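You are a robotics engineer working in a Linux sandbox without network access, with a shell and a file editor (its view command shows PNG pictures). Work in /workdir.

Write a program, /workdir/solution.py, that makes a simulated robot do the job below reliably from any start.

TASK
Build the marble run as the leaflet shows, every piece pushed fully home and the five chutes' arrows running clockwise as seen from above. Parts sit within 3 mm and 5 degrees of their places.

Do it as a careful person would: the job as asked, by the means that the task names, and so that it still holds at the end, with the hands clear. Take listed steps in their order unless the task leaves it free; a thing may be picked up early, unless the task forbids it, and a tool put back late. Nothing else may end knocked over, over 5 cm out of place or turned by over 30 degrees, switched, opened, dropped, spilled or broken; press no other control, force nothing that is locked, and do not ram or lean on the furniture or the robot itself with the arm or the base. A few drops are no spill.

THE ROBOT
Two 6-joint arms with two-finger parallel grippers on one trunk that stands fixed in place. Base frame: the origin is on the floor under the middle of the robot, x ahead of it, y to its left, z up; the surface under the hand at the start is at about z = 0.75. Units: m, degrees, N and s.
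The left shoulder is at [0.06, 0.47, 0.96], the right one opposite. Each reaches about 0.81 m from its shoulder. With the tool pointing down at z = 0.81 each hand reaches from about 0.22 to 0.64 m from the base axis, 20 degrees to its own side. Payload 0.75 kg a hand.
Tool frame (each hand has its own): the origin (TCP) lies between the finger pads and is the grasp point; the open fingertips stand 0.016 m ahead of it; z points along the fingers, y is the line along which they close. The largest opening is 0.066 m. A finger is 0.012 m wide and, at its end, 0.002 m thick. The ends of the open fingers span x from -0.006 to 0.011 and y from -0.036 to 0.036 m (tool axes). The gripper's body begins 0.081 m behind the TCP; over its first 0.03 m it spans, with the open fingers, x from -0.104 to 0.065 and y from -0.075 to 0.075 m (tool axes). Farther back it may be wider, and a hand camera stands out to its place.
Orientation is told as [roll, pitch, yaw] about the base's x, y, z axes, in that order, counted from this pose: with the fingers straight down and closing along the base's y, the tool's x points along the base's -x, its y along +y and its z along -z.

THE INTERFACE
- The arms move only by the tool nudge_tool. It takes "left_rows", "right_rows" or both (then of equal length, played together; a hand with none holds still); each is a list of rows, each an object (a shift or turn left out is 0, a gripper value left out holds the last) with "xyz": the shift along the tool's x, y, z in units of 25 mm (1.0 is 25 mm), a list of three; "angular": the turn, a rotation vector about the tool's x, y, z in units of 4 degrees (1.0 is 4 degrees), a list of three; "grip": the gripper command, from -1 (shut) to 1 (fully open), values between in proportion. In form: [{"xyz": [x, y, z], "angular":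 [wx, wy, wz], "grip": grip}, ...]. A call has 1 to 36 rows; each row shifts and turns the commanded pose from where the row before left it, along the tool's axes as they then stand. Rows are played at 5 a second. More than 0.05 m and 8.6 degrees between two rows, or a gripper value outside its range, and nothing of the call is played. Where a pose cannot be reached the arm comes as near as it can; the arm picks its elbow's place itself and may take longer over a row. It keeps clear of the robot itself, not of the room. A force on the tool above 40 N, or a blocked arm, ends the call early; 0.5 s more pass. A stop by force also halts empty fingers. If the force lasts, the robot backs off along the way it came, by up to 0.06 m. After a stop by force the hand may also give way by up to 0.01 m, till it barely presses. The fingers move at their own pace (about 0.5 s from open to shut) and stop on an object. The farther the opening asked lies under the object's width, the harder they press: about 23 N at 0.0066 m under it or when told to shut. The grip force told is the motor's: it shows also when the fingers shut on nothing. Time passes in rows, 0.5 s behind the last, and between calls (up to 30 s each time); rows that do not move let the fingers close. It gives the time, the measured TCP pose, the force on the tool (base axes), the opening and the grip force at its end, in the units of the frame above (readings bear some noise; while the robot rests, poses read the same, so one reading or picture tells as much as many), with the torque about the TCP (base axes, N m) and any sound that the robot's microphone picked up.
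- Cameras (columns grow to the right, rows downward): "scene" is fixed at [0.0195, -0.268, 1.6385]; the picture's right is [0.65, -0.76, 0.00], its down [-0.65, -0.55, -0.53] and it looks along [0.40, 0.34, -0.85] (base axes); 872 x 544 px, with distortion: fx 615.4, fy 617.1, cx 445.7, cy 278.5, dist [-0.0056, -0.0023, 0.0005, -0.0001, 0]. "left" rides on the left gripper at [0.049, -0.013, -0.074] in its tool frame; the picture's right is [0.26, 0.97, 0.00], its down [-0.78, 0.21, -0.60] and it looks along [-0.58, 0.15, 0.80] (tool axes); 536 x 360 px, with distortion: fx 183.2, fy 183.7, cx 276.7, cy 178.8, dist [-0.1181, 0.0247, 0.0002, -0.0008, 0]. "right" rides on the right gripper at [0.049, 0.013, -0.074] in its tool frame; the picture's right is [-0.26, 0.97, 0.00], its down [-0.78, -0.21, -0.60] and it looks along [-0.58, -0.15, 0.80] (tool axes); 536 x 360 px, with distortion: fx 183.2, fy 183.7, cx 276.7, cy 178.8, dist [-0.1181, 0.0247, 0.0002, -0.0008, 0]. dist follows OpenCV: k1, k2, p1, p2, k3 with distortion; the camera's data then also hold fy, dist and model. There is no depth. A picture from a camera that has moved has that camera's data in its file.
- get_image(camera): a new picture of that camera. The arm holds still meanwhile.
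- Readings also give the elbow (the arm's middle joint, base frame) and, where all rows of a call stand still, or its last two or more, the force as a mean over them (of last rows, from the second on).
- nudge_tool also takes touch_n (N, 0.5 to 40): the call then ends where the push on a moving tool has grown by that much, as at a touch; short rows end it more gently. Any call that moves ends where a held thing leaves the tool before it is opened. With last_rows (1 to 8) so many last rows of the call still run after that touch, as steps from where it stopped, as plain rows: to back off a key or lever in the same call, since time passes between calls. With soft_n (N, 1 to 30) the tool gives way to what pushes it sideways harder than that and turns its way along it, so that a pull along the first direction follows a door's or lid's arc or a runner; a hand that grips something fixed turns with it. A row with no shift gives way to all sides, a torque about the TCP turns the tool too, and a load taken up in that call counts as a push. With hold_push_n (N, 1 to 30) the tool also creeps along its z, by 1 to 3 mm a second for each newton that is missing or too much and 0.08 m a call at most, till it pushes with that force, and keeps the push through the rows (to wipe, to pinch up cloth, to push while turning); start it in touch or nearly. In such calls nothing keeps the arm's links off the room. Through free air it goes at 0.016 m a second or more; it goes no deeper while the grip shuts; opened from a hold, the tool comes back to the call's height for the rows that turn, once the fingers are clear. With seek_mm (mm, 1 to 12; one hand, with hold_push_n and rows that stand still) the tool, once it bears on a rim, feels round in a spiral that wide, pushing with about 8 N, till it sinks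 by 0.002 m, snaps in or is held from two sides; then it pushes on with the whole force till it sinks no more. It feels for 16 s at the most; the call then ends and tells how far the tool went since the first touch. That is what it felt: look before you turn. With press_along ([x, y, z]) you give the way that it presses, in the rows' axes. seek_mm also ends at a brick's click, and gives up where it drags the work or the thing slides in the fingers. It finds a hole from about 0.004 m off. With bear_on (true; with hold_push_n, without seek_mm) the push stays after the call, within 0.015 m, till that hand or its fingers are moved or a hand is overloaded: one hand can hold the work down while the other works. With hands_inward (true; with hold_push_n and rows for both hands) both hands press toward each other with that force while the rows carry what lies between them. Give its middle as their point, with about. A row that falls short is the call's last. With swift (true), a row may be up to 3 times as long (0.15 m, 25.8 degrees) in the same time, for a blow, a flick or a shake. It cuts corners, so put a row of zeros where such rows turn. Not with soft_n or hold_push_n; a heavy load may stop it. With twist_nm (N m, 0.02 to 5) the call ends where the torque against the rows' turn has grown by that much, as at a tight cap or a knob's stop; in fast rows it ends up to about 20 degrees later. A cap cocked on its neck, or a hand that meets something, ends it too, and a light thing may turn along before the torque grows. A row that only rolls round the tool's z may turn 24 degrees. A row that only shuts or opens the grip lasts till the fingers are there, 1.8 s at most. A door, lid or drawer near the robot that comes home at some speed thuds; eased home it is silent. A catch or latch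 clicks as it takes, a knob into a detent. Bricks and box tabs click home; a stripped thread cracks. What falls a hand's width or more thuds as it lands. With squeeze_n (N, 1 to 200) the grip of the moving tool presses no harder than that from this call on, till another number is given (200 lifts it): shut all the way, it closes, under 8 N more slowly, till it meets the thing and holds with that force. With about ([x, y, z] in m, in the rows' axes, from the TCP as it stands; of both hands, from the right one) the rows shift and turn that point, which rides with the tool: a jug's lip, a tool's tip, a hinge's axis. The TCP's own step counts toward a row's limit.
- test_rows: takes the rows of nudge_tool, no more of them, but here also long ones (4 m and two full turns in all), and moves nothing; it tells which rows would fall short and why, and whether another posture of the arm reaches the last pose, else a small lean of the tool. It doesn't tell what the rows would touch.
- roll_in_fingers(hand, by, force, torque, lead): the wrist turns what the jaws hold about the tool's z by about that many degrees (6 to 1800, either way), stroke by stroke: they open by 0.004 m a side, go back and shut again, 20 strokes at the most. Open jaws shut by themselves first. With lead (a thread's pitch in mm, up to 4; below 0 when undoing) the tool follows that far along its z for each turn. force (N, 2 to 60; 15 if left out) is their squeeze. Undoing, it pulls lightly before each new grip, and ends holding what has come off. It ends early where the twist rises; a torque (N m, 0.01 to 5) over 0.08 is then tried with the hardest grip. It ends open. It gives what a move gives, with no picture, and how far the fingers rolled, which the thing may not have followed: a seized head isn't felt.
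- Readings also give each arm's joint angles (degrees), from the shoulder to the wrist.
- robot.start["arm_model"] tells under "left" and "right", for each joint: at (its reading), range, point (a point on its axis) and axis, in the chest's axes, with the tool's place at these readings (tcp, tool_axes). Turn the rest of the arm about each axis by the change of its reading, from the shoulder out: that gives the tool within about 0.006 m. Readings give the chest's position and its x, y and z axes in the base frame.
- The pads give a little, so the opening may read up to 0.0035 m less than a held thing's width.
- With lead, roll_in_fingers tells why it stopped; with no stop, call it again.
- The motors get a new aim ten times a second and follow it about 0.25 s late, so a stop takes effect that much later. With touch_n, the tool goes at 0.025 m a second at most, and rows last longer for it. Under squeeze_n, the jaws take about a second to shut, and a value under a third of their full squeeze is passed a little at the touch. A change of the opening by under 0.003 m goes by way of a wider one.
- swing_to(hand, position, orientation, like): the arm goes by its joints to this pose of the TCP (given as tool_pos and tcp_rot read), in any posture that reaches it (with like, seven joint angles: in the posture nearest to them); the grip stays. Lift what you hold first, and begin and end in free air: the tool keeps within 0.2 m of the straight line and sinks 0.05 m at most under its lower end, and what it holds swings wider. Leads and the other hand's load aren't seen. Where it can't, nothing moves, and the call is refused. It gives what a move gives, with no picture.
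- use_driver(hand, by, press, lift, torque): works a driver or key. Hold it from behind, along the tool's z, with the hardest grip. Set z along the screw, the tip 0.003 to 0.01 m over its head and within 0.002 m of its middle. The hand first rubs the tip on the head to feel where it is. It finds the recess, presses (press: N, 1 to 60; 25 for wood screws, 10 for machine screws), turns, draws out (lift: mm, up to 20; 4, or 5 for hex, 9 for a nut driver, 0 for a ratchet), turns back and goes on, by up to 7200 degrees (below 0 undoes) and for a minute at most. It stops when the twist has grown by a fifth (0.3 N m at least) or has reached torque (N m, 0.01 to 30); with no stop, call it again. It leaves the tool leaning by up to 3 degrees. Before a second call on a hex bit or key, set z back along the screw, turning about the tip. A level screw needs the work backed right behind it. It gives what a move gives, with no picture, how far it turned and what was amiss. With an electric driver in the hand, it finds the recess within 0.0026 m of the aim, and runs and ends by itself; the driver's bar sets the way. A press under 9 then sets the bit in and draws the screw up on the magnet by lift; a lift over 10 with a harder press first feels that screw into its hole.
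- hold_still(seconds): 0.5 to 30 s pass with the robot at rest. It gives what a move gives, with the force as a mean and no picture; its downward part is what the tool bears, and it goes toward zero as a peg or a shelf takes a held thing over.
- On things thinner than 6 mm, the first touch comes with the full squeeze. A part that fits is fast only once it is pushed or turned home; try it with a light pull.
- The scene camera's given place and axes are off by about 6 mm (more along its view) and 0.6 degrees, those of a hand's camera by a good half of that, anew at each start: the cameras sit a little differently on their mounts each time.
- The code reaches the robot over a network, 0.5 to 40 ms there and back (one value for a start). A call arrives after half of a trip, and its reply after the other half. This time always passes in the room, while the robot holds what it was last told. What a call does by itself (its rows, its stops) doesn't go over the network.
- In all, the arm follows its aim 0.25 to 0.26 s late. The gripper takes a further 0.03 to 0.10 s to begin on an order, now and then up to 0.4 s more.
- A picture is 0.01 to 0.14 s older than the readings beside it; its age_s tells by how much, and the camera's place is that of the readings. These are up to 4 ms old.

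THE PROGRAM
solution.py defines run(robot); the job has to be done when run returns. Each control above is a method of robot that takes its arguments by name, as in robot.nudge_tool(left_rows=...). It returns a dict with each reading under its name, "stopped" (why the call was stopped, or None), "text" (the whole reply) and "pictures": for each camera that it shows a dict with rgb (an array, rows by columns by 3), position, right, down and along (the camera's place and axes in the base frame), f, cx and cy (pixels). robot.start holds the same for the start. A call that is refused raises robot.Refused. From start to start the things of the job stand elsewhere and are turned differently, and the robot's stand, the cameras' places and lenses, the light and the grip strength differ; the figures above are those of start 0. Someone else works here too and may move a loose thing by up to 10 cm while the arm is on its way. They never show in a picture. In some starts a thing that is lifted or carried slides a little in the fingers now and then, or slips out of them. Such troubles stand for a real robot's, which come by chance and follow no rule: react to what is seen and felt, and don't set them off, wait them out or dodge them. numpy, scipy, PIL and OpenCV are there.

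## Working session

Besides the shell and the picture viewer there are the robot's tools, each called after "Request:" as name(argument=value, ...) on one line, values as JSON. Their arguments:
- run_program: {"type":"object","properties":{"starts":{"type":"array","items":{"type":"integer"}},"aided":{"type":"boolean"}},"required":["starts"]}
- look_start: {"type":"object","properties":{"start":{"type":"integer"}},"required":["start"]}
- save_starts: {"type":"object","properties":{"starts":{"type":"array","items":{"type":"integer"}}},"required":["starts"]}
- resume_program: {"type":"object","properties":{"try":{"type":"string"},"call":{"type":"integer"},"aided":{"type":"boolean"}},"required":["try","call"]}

Start 0 reads:
time_s: 0.0
left_tool_pos: [0.4308, 0.2921, 0.9901]
left_tcp_rot: [0.4, 0.8, -0.2]
left_wrist_force: [-0.2, -0.2, 0.5]
left_torque: [-0.03, 0.03, -0.02]
left_gripper_width: 0.0659
left_grasp_force: 0.1
left_joint angles: [25.6, 11.7, 0.0, 88.3, 0.0, 80.9, 25.4]
left_elbow: [0.166, 0.4188, 1.2434]
right_tool_pos: [0.3503, -0.0362, 0.9675]
right_tcp_rot: [-0.8, 0.6, 0.2]
right_wrist_force: [-0.2, 0.1, 0.1]
right_torque: [-0.02, -0.01, -0.02]
right_gripper_width: 0.0661
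right_grasp_force: 0.0
right_joint angles: [56.2, 36.3, 0.0, 53.6, 0.0, 91.1, 55.9]
right_elbow: [0.1865, -0.2847, 1.1654]
chest position: [0.0, 0.0002, 0.96]
chest axes: [[1.0, -0.0002, 0.0], [0.0002, 1.0, 0.0], [0.0, 0.0, 1.0]]
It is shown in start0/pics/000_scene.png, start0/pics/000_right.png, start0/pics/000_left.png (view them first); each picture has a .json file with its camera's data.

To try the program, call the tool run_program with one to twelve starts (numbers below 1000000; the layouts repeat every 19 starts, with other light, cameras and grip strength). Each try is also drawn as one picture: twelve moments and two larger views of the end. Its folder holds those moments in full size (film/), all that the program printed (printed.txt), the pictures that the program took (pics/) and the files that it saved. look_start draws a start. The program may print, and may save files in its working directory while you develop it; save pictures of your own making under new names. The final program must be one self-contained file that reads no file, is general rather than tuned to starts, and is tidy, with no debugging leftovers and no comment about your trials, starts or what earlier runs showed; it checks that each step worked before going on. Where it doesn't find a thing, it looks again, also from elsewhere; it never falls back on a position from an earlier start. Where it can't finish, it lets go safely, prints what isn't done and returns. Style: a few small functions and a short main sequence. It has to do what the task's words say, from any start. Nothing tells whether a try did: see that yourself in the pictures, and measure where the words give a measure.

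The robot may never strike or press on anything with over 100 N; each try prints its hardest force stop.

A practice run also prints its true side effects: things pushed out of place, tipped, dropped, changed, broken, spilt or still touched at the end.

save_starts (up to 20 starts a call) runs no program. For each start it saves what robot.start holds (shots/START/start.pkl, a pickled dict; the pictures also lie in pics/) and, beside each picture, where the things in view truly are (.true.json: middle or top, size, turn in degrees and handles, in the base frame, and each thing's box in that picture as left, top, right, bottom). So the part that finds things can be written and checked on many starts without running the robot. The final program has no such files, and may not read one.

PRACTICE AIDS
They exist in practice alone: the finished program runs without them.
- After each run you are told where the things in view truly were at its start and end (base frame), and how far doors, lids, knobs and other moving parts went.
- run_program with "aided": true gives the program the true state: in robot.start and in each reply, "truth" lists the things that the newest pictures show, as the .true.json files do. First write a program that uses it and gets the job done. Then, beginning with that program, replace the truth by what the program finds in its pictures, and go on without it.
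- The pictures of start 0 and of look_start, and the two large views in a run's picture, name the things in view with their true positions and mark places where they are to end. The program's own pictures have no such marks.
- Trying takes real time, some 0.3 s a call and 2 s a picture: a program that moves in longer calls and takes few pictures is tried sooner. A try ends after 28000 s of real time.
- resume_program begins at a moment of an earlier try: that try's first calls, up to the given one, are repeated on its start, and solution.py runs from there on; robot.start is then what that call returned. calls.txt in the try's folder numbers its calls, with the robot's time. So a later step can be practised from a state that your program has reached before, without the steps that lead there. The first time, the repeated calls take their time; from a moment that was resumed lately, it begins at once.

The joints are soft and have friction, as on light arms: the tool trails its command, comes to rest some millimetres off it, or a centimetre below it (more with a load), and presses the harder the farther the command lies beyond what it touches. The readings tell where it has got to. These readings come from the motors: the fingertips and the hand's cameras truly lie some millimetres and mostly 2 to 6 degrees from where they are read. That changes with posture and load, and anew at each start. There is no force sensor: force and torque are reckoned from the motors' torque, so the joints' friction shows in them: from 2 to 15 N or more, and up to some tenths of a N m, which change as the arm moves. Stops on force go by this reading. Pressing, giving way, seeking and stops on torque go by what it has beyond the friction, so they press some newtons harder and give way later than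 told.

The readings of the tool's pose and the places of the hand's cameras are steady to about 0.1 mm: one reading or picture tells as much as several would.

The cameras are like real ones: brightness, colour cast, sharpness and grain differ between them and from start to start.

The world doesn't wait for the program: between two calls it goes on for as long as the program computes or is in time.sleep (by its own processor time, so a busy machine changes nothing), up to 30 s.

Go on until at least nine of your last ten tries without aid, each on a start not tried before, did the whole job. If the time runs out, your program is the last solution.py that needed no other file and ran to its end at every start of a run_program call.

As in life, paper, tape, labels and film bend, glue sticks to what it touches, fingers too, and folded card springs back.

```bash
cd /workdir && ls -laR . | head -50 && cat start0/pics/*.json; nproc; python3 -V
```

```text
.:
total 16
drwxr-xr-x  4 agent agent 4096 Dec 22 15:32 .
drwxr-xr-x 22 root  root  4096 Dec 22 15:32 ..
drwxr-xr-x  2 agent agent 4096 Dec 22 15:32 pics
drwxr-xr-x  3 agent agent 4096 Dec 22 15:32 start0

./pics:
total 8
drwxr-xr-x 2 agent agent 4096 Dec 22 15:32 .
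drwxr-xr-x 4 agent agent 4096 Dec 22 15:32 ..

./start0:
total 12
drwxr-xr-x 3 agent agent 4096 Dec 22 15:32 .
drwxr-xr-x 4 agent agent 4096 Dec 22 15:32 ..
drwxr-xr-x 2 agent agent 4096 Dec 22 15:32 pics

./start0/pics:
total 1232
drwxr-xr-x 2 agent agent   4096 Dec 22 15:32 .
drwxr-xr-x 3 agent agent   4096 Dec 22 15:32 ..
-rw-r--r-- 1 agent agent    277 Jan  1  1970 000_left.json
-rw-r--r-- 1 agent agent 269806 Jan  1  1970 000_left.png
-rw-r--r-- 1 agent agent    280 Jan  1  1970 000_right.json
-rw-r--r-- 1 agent agent 272862 Jan  1  1970 000_right.png
-rw-r--r-- 1 agent agent    276 Jan  1  1970 000_scene.json
-rw-r--r-- 1 agent agent 693847 Jan  1  1970 000_scene.png
{"position": [0.3843, 0.2784, 1.0652], "right": [-0.2512, 0.9679, 0.0101], "down": [0.7854, 0.1977, 0.5867], "along": [0.5658, 0.1553, -0.8098], "f": 183.2, "cx": 276.7, "cy": 178.8, "fy": 183.7, "dist": [-0.1181, 0.0247, 0.0002, -0.0008, 0], "model": "radial", "age_s": 0.024}{"position": [0.3023, -0.0214, 1.0418], "right": [0.2538, 0.9671, -0.0169], "down": [0.7823, -0.1949, 0.5915], "along": [0.5689, -0.1634, -0.8061], "f": 183.2, "cx": 276.7, "cy": 178.8, "fy": 183.7, "dist": [-0.1181, 0.0247, 0.0002, -0.0008, 0], "model": "radial", "age_s": 0.035}{"position": [0.0195, -0.268, 1.6385], "right": [0.6499, -0.7601, 0.0], "down": [-0.6457, -0.552, -0.5276], "along": [0.401, 0.3429, -0.8495], "f": 615.4, "cx": 445.7, "cy": 278.5, "fy": 617.1, "dist": [-0.0056, -0.0023, 0.0005, -0.0001, 0], "model": "radial", "age_s": 0.026}2
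Python 3.13.15
```

View /workdir/start0/pics/000_scene.png

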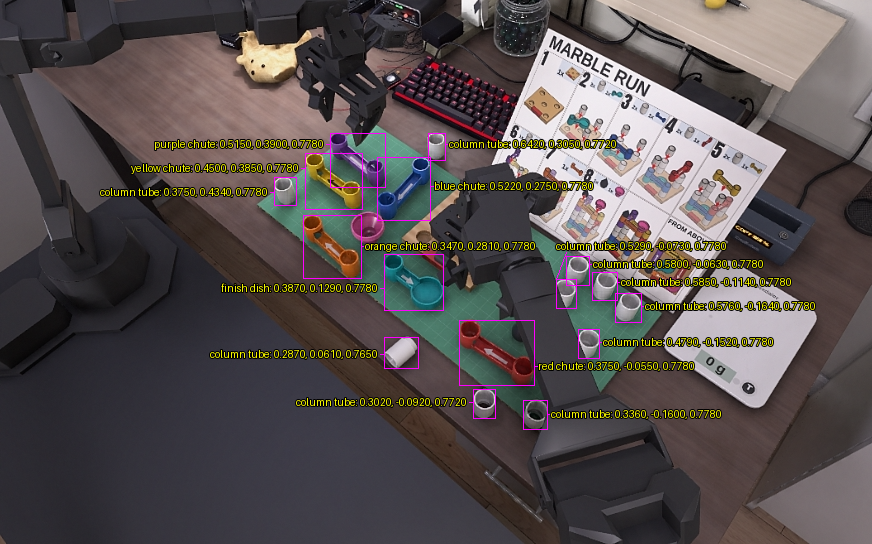

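View /workdir/start0/pics/000_right.png

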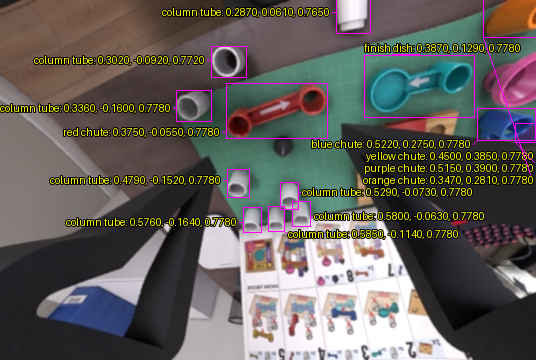

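View /workdir/start0/pics/000_left.png

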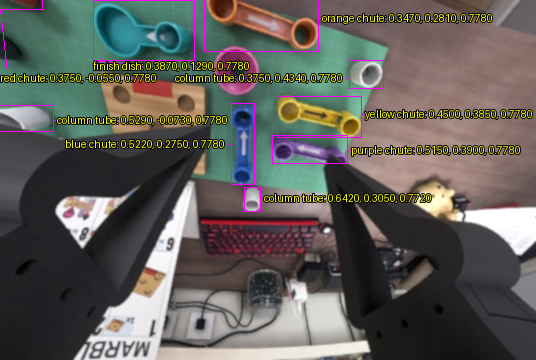

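Request:
save_starts(starts=[0,1,2,3,4,5,6,7,8,9,10,11,12,13,14,15,16,17,18,19])

```text
shots/0: start.pkl, pics/000_scene.true.json, pics/000_right.true.json, pics/000_left.true.json
shots/1: start.pkl, pics/000_scene.true.json, pics/000_right.true.json, pics/000_left.true.json
shots/2: start.pkl, pics/000_scene.true.json, pics/000_right.true.json, pics/000_left.true.json
shots/3: start.pkl, pics/000_scene.true.json, pics/000_right.true.json, pics/000_left.true.json
shots/4: start.pkl, pics/000_scene.true.json, pics/000_right.true.json, pics/000_left.true.json
shots/5: start.pkl, pics/000_scene.true.json, pics/000_right.true.json, pics/000_left.true.json
shots/6: start.pkl, pics/000_scene.true.json, pics/000_right.true.json, pics/000_left.true.json
shots/7: start.pkl, pics/000_scene.true.json, pics/000_right.true.json, pics/000_left.true.json
shots/8: start.pkl, pics/000_scene.true.json, pics/000_right.true.json, pics/000_left.true.json
shots/9: start.pkl, pics/000_scene.true.json, pics/000_right.true.json, pics/000_left.true.json
shots/10: start.pkl, pics/000_scene.true.json, pics/000_right.true.json, pics/000_left.true.json
shots/11: start.pkl, pics/000_scene.true.json, pics/000_right.true.json, pics/000_left.true.json
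shots/12: start.pkl, pics/000_scene.true.json, pics/000_right.true.json, pics/000_left.true.json
shots/13: start.pkl, pics/000_scene.true.json, pics/000_right.true.json, pics/000_left.true.json
shots/14: start.pkl, pics/000_scene.true.json, pics/000_right.true.json, pics/000_left.true.json
shots/15: start.pkl, pics/000_scene.true.json, pics/000_right.true.json, pics/000_left.true.json
shots/16: start.pkl, pics/000_scene.true.json, pics/000_right.true.json, pics/000_left.true.json
shots/17: start.pkl, pics/000_scene.true.json, pics/000_right.true.json, pics/000_left.true.json
shots/18: start.pkl, pics/000_scene.true.json, pics/000_right.true.json, pics/000_left.true.json
shots/19: start.pkl, pics/000_scene.true.json, pics/000_right.true.json, pics/000_left.true.json
```

```bash
cd /workdir && ls -R shots/0; cat shots/0/pics/000_scene.true.json; python3 -c "
import pickle
d=pickle.load(open('shots/0/start.pkl','rb'))
for k,v in d.items():
    if k=='pictures':
        for c,p in v.items(): print(c,{a:(b if a!='rgb' else b.shape) for a,b in p.items()})
    else: print(k,':',v)
"; pip list 2>/dev/null; free -g; which gcc g++ cc
```

```text
shots/0:
pics
start.pkl

shots/0/pics:
000_left.json
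000_left.png
000_left.true.json
000_right.json
000_right.png
000_right.true.json
000_scene.json
000_scene.png
000_scene.true.json
{"time_s": 0.0, "things": [{"name": "finish dish", "centre": [0.387, 0.129, 0.778], "size": [0.114, 0.054, 0.044], "yaw": -87.0, "tilt": 0, "foot_top_z": [0.756, 0.8], "box": [384, 254, 443, 310]}, {"name": "blue chute", "centre": [0.522, 0.275, 0.778], "size": [0.132, 0.032, 0.044], "yaw": -175.0, "tilt": 0, "foot_top_z": [0.756, 0.8], "box": [377, 157, 430, 220]}, {"name": "red chute", "centre": [0.375, -0.055, 0.778], "size": [0.132, 0.032, 0.044], "yaw": 93.0, "tilt": 0, "foot_top_z": [0.756, 0.8], "box": [459, 320, 534, 385]}, {"name": "yellow chute", "centre": [0.45, 0.385, 0.778], "size": [0.132, 0.032, 0.044], "yaw": 88.0, "tilt": 0, "foot_top_z": [0.756, 0.8], "box": [305, 153, 362, 209]}, {"name": "purple chute", "centre": [0.515, 0.39, 0.778], "size": [0.132, 0.032, 0.044], "yaw": -92.0, "tilt": 0, "foot_top_z": [0.756, 0.8], "box": [330, 133, 385, 187]}, {"name": "orange chute", "centre": [0.347, 0.281, 0.778], "size": [0.132, 0.032, 0.044], "yaw": 85.0, "tilt": 0, "foot_top_z": [0.756, 0.8], "box": [303, 215, 361, 278]}, {"name": "column tube", "centre": [0.585, -0.114, 0.778], "size": [0.032, 0.032, 0.044], "yaw": -174.0, "tilt": 0, "foot_top_z": [0.756, 0.8], "box": [592, 272, 617, 300]}, {"name": "column tube", "centre": [0.58, -0.063, 0.778], "size": [0.032, 0.032, 0.044], "yaw": -90.0, "tilt": 0, "foot_top_z": [0.756, 0.8], "box": [566, 256, 589, 285]}, {"name": "column tube", "centre": [0.576, -0.164, 0.778], "size": [0.032, 0.032, 0.044], "yaw": 97.0, "tilt": 0, "foot_top_z": [0.756, 0.8], "box": [615, 293, 641, 322]}, {"name": "column tube", "centre": [0.479, -0.152, 0.778], "size": [0.032, 0.032, 0.044], "yaw": 91.0, "tilt":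 0, "foot_top_z": [0.756, 0.8], "box": [578, 329, 599, 358]}, {"name": "column tube", "centre": [0.336, -0.16, 0.778], "size": [0.032, 0.032, 0.044], "yaw": -40.0, "tilt": 2, "foot_top_z": [0.755, 0.8], "box": [523, 400, 547, 429]}, {"name": "column tube", "centre": [0.287, 0.061, 0.765], "size": [0.032, 0.032, 0.044], "yaw": -95.0, "tilt": 90, "foot_top_z": [0.746, 0.785], "box": [384, 337, 418, 368]}, {"name": "column tube", "centre": [0.302, -0.092, 0.772], "size": [0.032, 0.032, 0.044], "yaw": 35.0, "tilt": 0, "foot_top_z": [0.75, 0.794], "box": [473, 389, 495, 418]}, {"name": "column tube", "centre": [0.529, -0.073, 0.778], "size": [0.032, 0.032, 0.044], "yaw": 1.0, "tilt": 0, "foot_top_z": [0.756, 0.8], "box": [556, 279, 576, 308]}, {"name": "column tube", "centre": [0.642, 0.305, 0.772], "size": [0.032, 0.032, 0.044], "yaw": -71.0, "tilt": 0, "foot_top_z": [0.75, 0.794], "box": [428, 133, 445, 160]}, {"name": "column tube", "centre": [0.375, 0.434, 0.778], "size": [0.032, 0.032, 0.044], "yaw": -73.0, "tilt": 0, "foot_top_z": [0.756, 0.8], "box": [274, 177, 296, 205]}]}stopped : None
text : time_s: 0.0
left_tool_pos: [0.4308, 0.2921, 0.9901]
left_tcp_rot: [0.4, 0.8, -0.2]
left_wrist_force: [-0.2, -0.2, 0.5]
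left_torque: [-0.03, 0.03, -0.02]
left_gripper_width: 0.0659
left_grasp_force: 0.1
left_joint angles: [25.6, 11.7, 0.0, 88.3, 0.0, 80.9, 25.4]
left_elbow: [0.166, 0.4188, 1.2434]
right_tool_pos: [0.3503, -0.0362, 0.9675]
right_tcp_rot: [-0.8, 0.6, 0.2]
right_wrist_force: [-0.2, 0.1, 0.1]
right_torque: [-0.02, -0.01, -0.02]
right_gripper_width: 0.0661
right_grasp_force: 0.0
right_joint angles: [56.2, 36.3, 0.0, 53.6, 0.0, 91.1, 55.9]
right_elbow: [0.1865, -0.2847, 1.1654]
chest position: [0.0, 0.0002, 0.96]
chest axes: [[1.0, -0.0002, 0.0], [0.0002, 1.0, 0.0], [0.0, 0.0, 1.0]]
time_s : 0.0
left_tool_pos : [0.4308, 0.2921, 0.9901]
left_tcp_rot : [0.4, 0.8, -0.2]
left_wrist_force : [-0.2, -0.2, 0.5]
left_torque : [-0.03, 0.03, -0.02]
left_gripper_width : 0.0659
left_grasp_force : 0.1
left_joint angles : [25.6, 11.7, 0.0, 88.3, 0.0, 80.9, 25.4]
left_elbow : [0.166, 0.4188, 1.2434]
right_tool_pos : [0.3503, -0.0362, 0.9675]
right_tcp_rot : [-0.8, 0.6, 0.2]
right_wrist_force : [-0.2, 0.1, 0.1]
right_torque : [-0.02, -0.01, -0.02]
right_gripper_width : 0.0661
right_grasp_force : 0.0
right_joint angles : [56.2, 36.3, 0.0, 53.6, 0.0, 91.1, 55.9]
right_elbow : [0.1865, -0.2847, 1.1654]
chest position : [0.0, 0.0002, 0.96]
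chest axes : [[1.0, -0.0002, 0.0], [0.0002, 1.0, 0.0], [0.0, 0.0, 1.0]]
scene {'position': array([ 0.0195, -0.268 ,  1.6385]), 'right': array([ 0.6499, -0.7601,  0.    ]), 'down': array([-0.6457, -0.552 , -0.5276]), 'along': array([ 0.401 ,  0.3429, -0.8495]), 'f': 615.4, 'cx': 445.7, 'cy': 278.5, 'fy': 617.1, 'dist': array([-0.0056, -0.0023,  0.0005, -0.0001,  0.    ]), 'model': 'radial', 'age_s': 0.026, 'rgb': (544, 872, 3)}
right {'position': array([ 0.3023, -0.0214,  1.0418]), 'right': array([ 0.2538,  0.9671, -0.0169]), 'down': array([ 0.7823, -0.1949,  0.5915]), 'along': array([ 0.5689, -0.1634, -0.8061]), 'f': 183.2, 'cx': 276.7, 'cy': 178.8, 'fy': 183.7, 'dist': array([-0.1181,  0.0247,  0.0002, -0.0008,  0.    ]), 'model': 'radial', 'age_s': 0.035, 'rgb': (360, 536, 3)}
left {'position': array([0.3843, 0.2784, 1.0652]), 'right': array([-0.2512,  0.9679,  0.0101]), 'down': array([0.7854, 0.1977, 0.5867]), 'along': array([ 0.5658,  0.1553, -0.8098]), 'f': 183.2, 'cx': 276.7, 'cy': 178.8, 'fy': 183.7, 'dist': array([-0.1181,  0.0247,  0.0002, -0.0008,  0.    ]), 'model': 'radial', 'age_s': 0.024, 'rgb': (360, 536, 3)}
arm_model : {'left': {'at': [25.59, 11.66, 0.0, 88.34, 0.0, 80.92, 25.37], 'range': [[-175.0, 175.0], [-104.0, 70.0], [0.0, 0.0], [2.0, 178.0], [-175.0, 175.0], [-105.0, 126.0], [-175.0, 175.0]], 'point': [[0.06, 0.47, -0.048], [0.06, 0.47, 0.0], [0.06, 0.47, 0.0], [0.1673, 0.4186, 0.2818], [0.3449, 0.3335, 0.247], [0.4338, 0.291, 0.2296], [0.4322, 0.2917, 0.1249]], 'axis': [[0.0, 0.0, -1.0], [0.4319, 0.9019, 0.0], [0.0, 0.0, 0.0], [0.4319, 0.9019, 0.0], [-0.8882, 0.4254, 0.1738], [0.4319, 0.9019, 0.0001], [0.0146, -0.007, 0.9999]], 'slides': [False, False, False, False, False, False, False], 'tcp': [0.4309, 0.2924, 0.0299], 'tool_axes': [[-0.9999, 0.0031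, 0.0138], [0.0032, 1.0, 0.007], [-0.0138, 0.007, -0.9999]]}, 'right': {'at': [56.2, 36.26, 0.0, 53.63, 0.04, 91.11, 55.93], 'range': [[-175.0, 175.0], [-104.0, 70.0], [0.0, 0.0], [2.0, 178.0], [-175.0, 175.0], [-105.0, 126.0], [-175.0, 175.0]], 'point': [[0.06, -0.47, -0.048], [0.06, -0.47, 0.0], [0.06, -0.47, 0.0], [0.1854, -0.2826, 0.2067], [0.2967, -0.1164, 0.207], [0.3523, -0.0333, 0.2072], [0.3512, -0.0348, 0.1025]], 'axis': [[0.0, 0.0, 1.0], [-0.831, 0.5563, 0.0], [0.0, 0.0, 0.0], [-0.831, 0.5563, 0.0], [0.5563, 0.831, 0.0019], [-0.831, 0.5563, 0.0008], [-0.0104, -0.0141, -0.9998]], 'slides': [False, False, False, False, False, False, False], 'tcp': [0.3503, -0.0362, 0.0075], 'tool_axes': [[-0.9999, -0.0038, 0.0096], [-0.004, 0.9999, -0.0141], [-0.0096, -0.0141, -0.9999]]}}
               total        used        free      shared  buff/cache   available
Mem:               3           0           3           0           0           3
Swap:              0           0           0which: no gcc in (/usr/local/sbin:/usr/local/bin:/usr/sbin:/usr/bin:/sbin:/bin)
which: no g++ in (/usr/local/sbin:/usr/local/bin:/usr/sbin:/usr/bin:/sbin:/bin)
which: no cc in (/usr/local/sbin:/usr/local/bin:/usr/sbin:/usr/bin:/sbin:/bin)
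```

```bash
cd /workdir && mkdir -p v && python3 -c "
import pickle,cv2,numpy as np
print(cv2.__version__, np.__version__)
import scipy; print(scipy.__version__)
ims=[]
for s in range(20):
    d=pickle.load(open(f'shots/{s}/start.pkl','rb'))
    ims.append(d['pictures']['scene']['rgb'][:,:,::-1].copy())
    cv2.putText(ims[-1],str(s),(10,30),0,1,(0,255,255),2)
for k in range(5):
    a=ims[4*k:4*k+4]
    cv2.imwrite(f'v/sc{k}.png',np.vstack([np.hstack(a[:2]),np.hstack(a[2:])]))
cv2.imwrite('v/leaf0.png',cv2.resize(ims[0][20:310,480:800],None,fx=4,fy=4,interpolation=cv2.INTER_CUBIC))
"; python3 -c "help('modules')" 2>/dev/null | head -80
```

```text
4.12.0 2.3.5
1.16.1

Please wait a moment while I gather a list of all available modules...

OpenGL              _stat               fcntl               readline
PIL                 _statistics         filecmp             reprlib
__future__          _string             fileinput           resource
__hello__           _strptime           fnmatch             rlcompleter
__phello__          _struct             fractions           robot_link
_abc                _suggestions        fsspec              runpy
_aix_support        _symtable           ftplib              sched
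_android_support    _sysconfig          functools           scipy
_apple_support      _sysconfigdata__linux_x86_64-linux-gnu gc                  secrets
_ast                _testbuffer         genericpath         select
_asyncio            _testcapi           getopt              selectors
_bisect             _testclinic         getpass             shelve
_blake2             _testclinic_limited gettext             shlex
_bz2                _testexternalinspection glfw                shutil
_codecs             _testimportmultiple glob                signal
_codecs_cn          _testinternalcapi   graphlib            site
_codecs_hk          _testlimitedcapi    grp                 smtplib
_codecs_iso2022     _testmultiphase     gzip                socket
_codecs_jp          _testsinglephase    hashlib             socketserver
_codecs_kr          _thread             heapq               sqlite3
_codecs_tw          _threading_local    hmac                sre_compile
_collections        _tokenize           html                sre_constants
_collections_abc    _tracemalloc        http                sre_parse
_colorize           _typing             idlelib             ssl
_compat_pickle      _uuid               imaplib             stat
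_compression        _warnings           importlib           statistics
_contextvars        _weakref            importlib_resources string
_csv                _weakrefset         inspect             stringprep
_ctypes             _xxtestfuzz         io                  struct
_ctypes_test        _zoneinfo           ipaddress           subprocess
_curses             abc                 itertools           symtable
_curses_panel       absl                json                sys
_datetime           antigravity         keyword             sysconfig
_dbm                argparse            linecache           syslog
_decimal            array               locale              tabnanny
_elementtree        ast                 logging             tarfile
_functools          asyncio             lzma                tempfile
_gdbm               atexit              mailbox             termios
_hashlib            base64              marshal             test
_heapq              bdb                 math                textwrap
_imp                binascii            mimetypes           this
_interpchannels     bisect              mmap                threading
_interpqueues       builtins            modulefinder        time
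_interpreters       bz2                 mujoco              timeit
_io                 cProfile            multiprocessing     tkinter
_ios_support        calendar            netrc               token
_json               cmath               ntpath              tokenize
_locale             cmd                 nturl2path          tomllib
_lsprof             code                numbers             trace
_lzma               codecs              numpy               traceback
_markupbase         codeop              opcode              tracemalloc
_md5                collections         operator            tty
_multibytecodec     colorsys            optparse            turtle
_multiprocessing    compileall          os                  turtledemo
_opcode             concurrent          pathlib             types
_opcode_metadata    configparser        pdb                 typing
_operator           contextlib          pickle              typing_extensions
_osx_support        contextvars         pickletools         unicodedata
_pickle             copy                pkgutil             unittest
_posixshmem         copyreg             platform            urllib
_posixsubprocess    csv                 plistlib            uuid
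_py_abc             ctypes              poplib              venv
_pydatetime         curses              posix               warnings
_pydecimal          cv2                 posixpath           wave
_pyio               dataclasses         pprint              weakref
_pylong             datetime            profile             webbrowser
_pyrepl             dbm                 pstats              wsgiref
_queue              decimal             pty                 xml
_random             difflib             pwd                 xmlrpc
_sha1               dis                 py_compile          xxlimited
_sha2               doctest             pyclbr              xxlimited_35
_sha3               email               pydoc               xxsubtype
_signal             encodings           pydoc_data          zipapp
_sitebuiltins       ensurepip           pyexpat             zipfile
_socket             enum                queue               zipimport
_sqlite3            errno               quopri              zipp
_sre                etils               random              zlib
```

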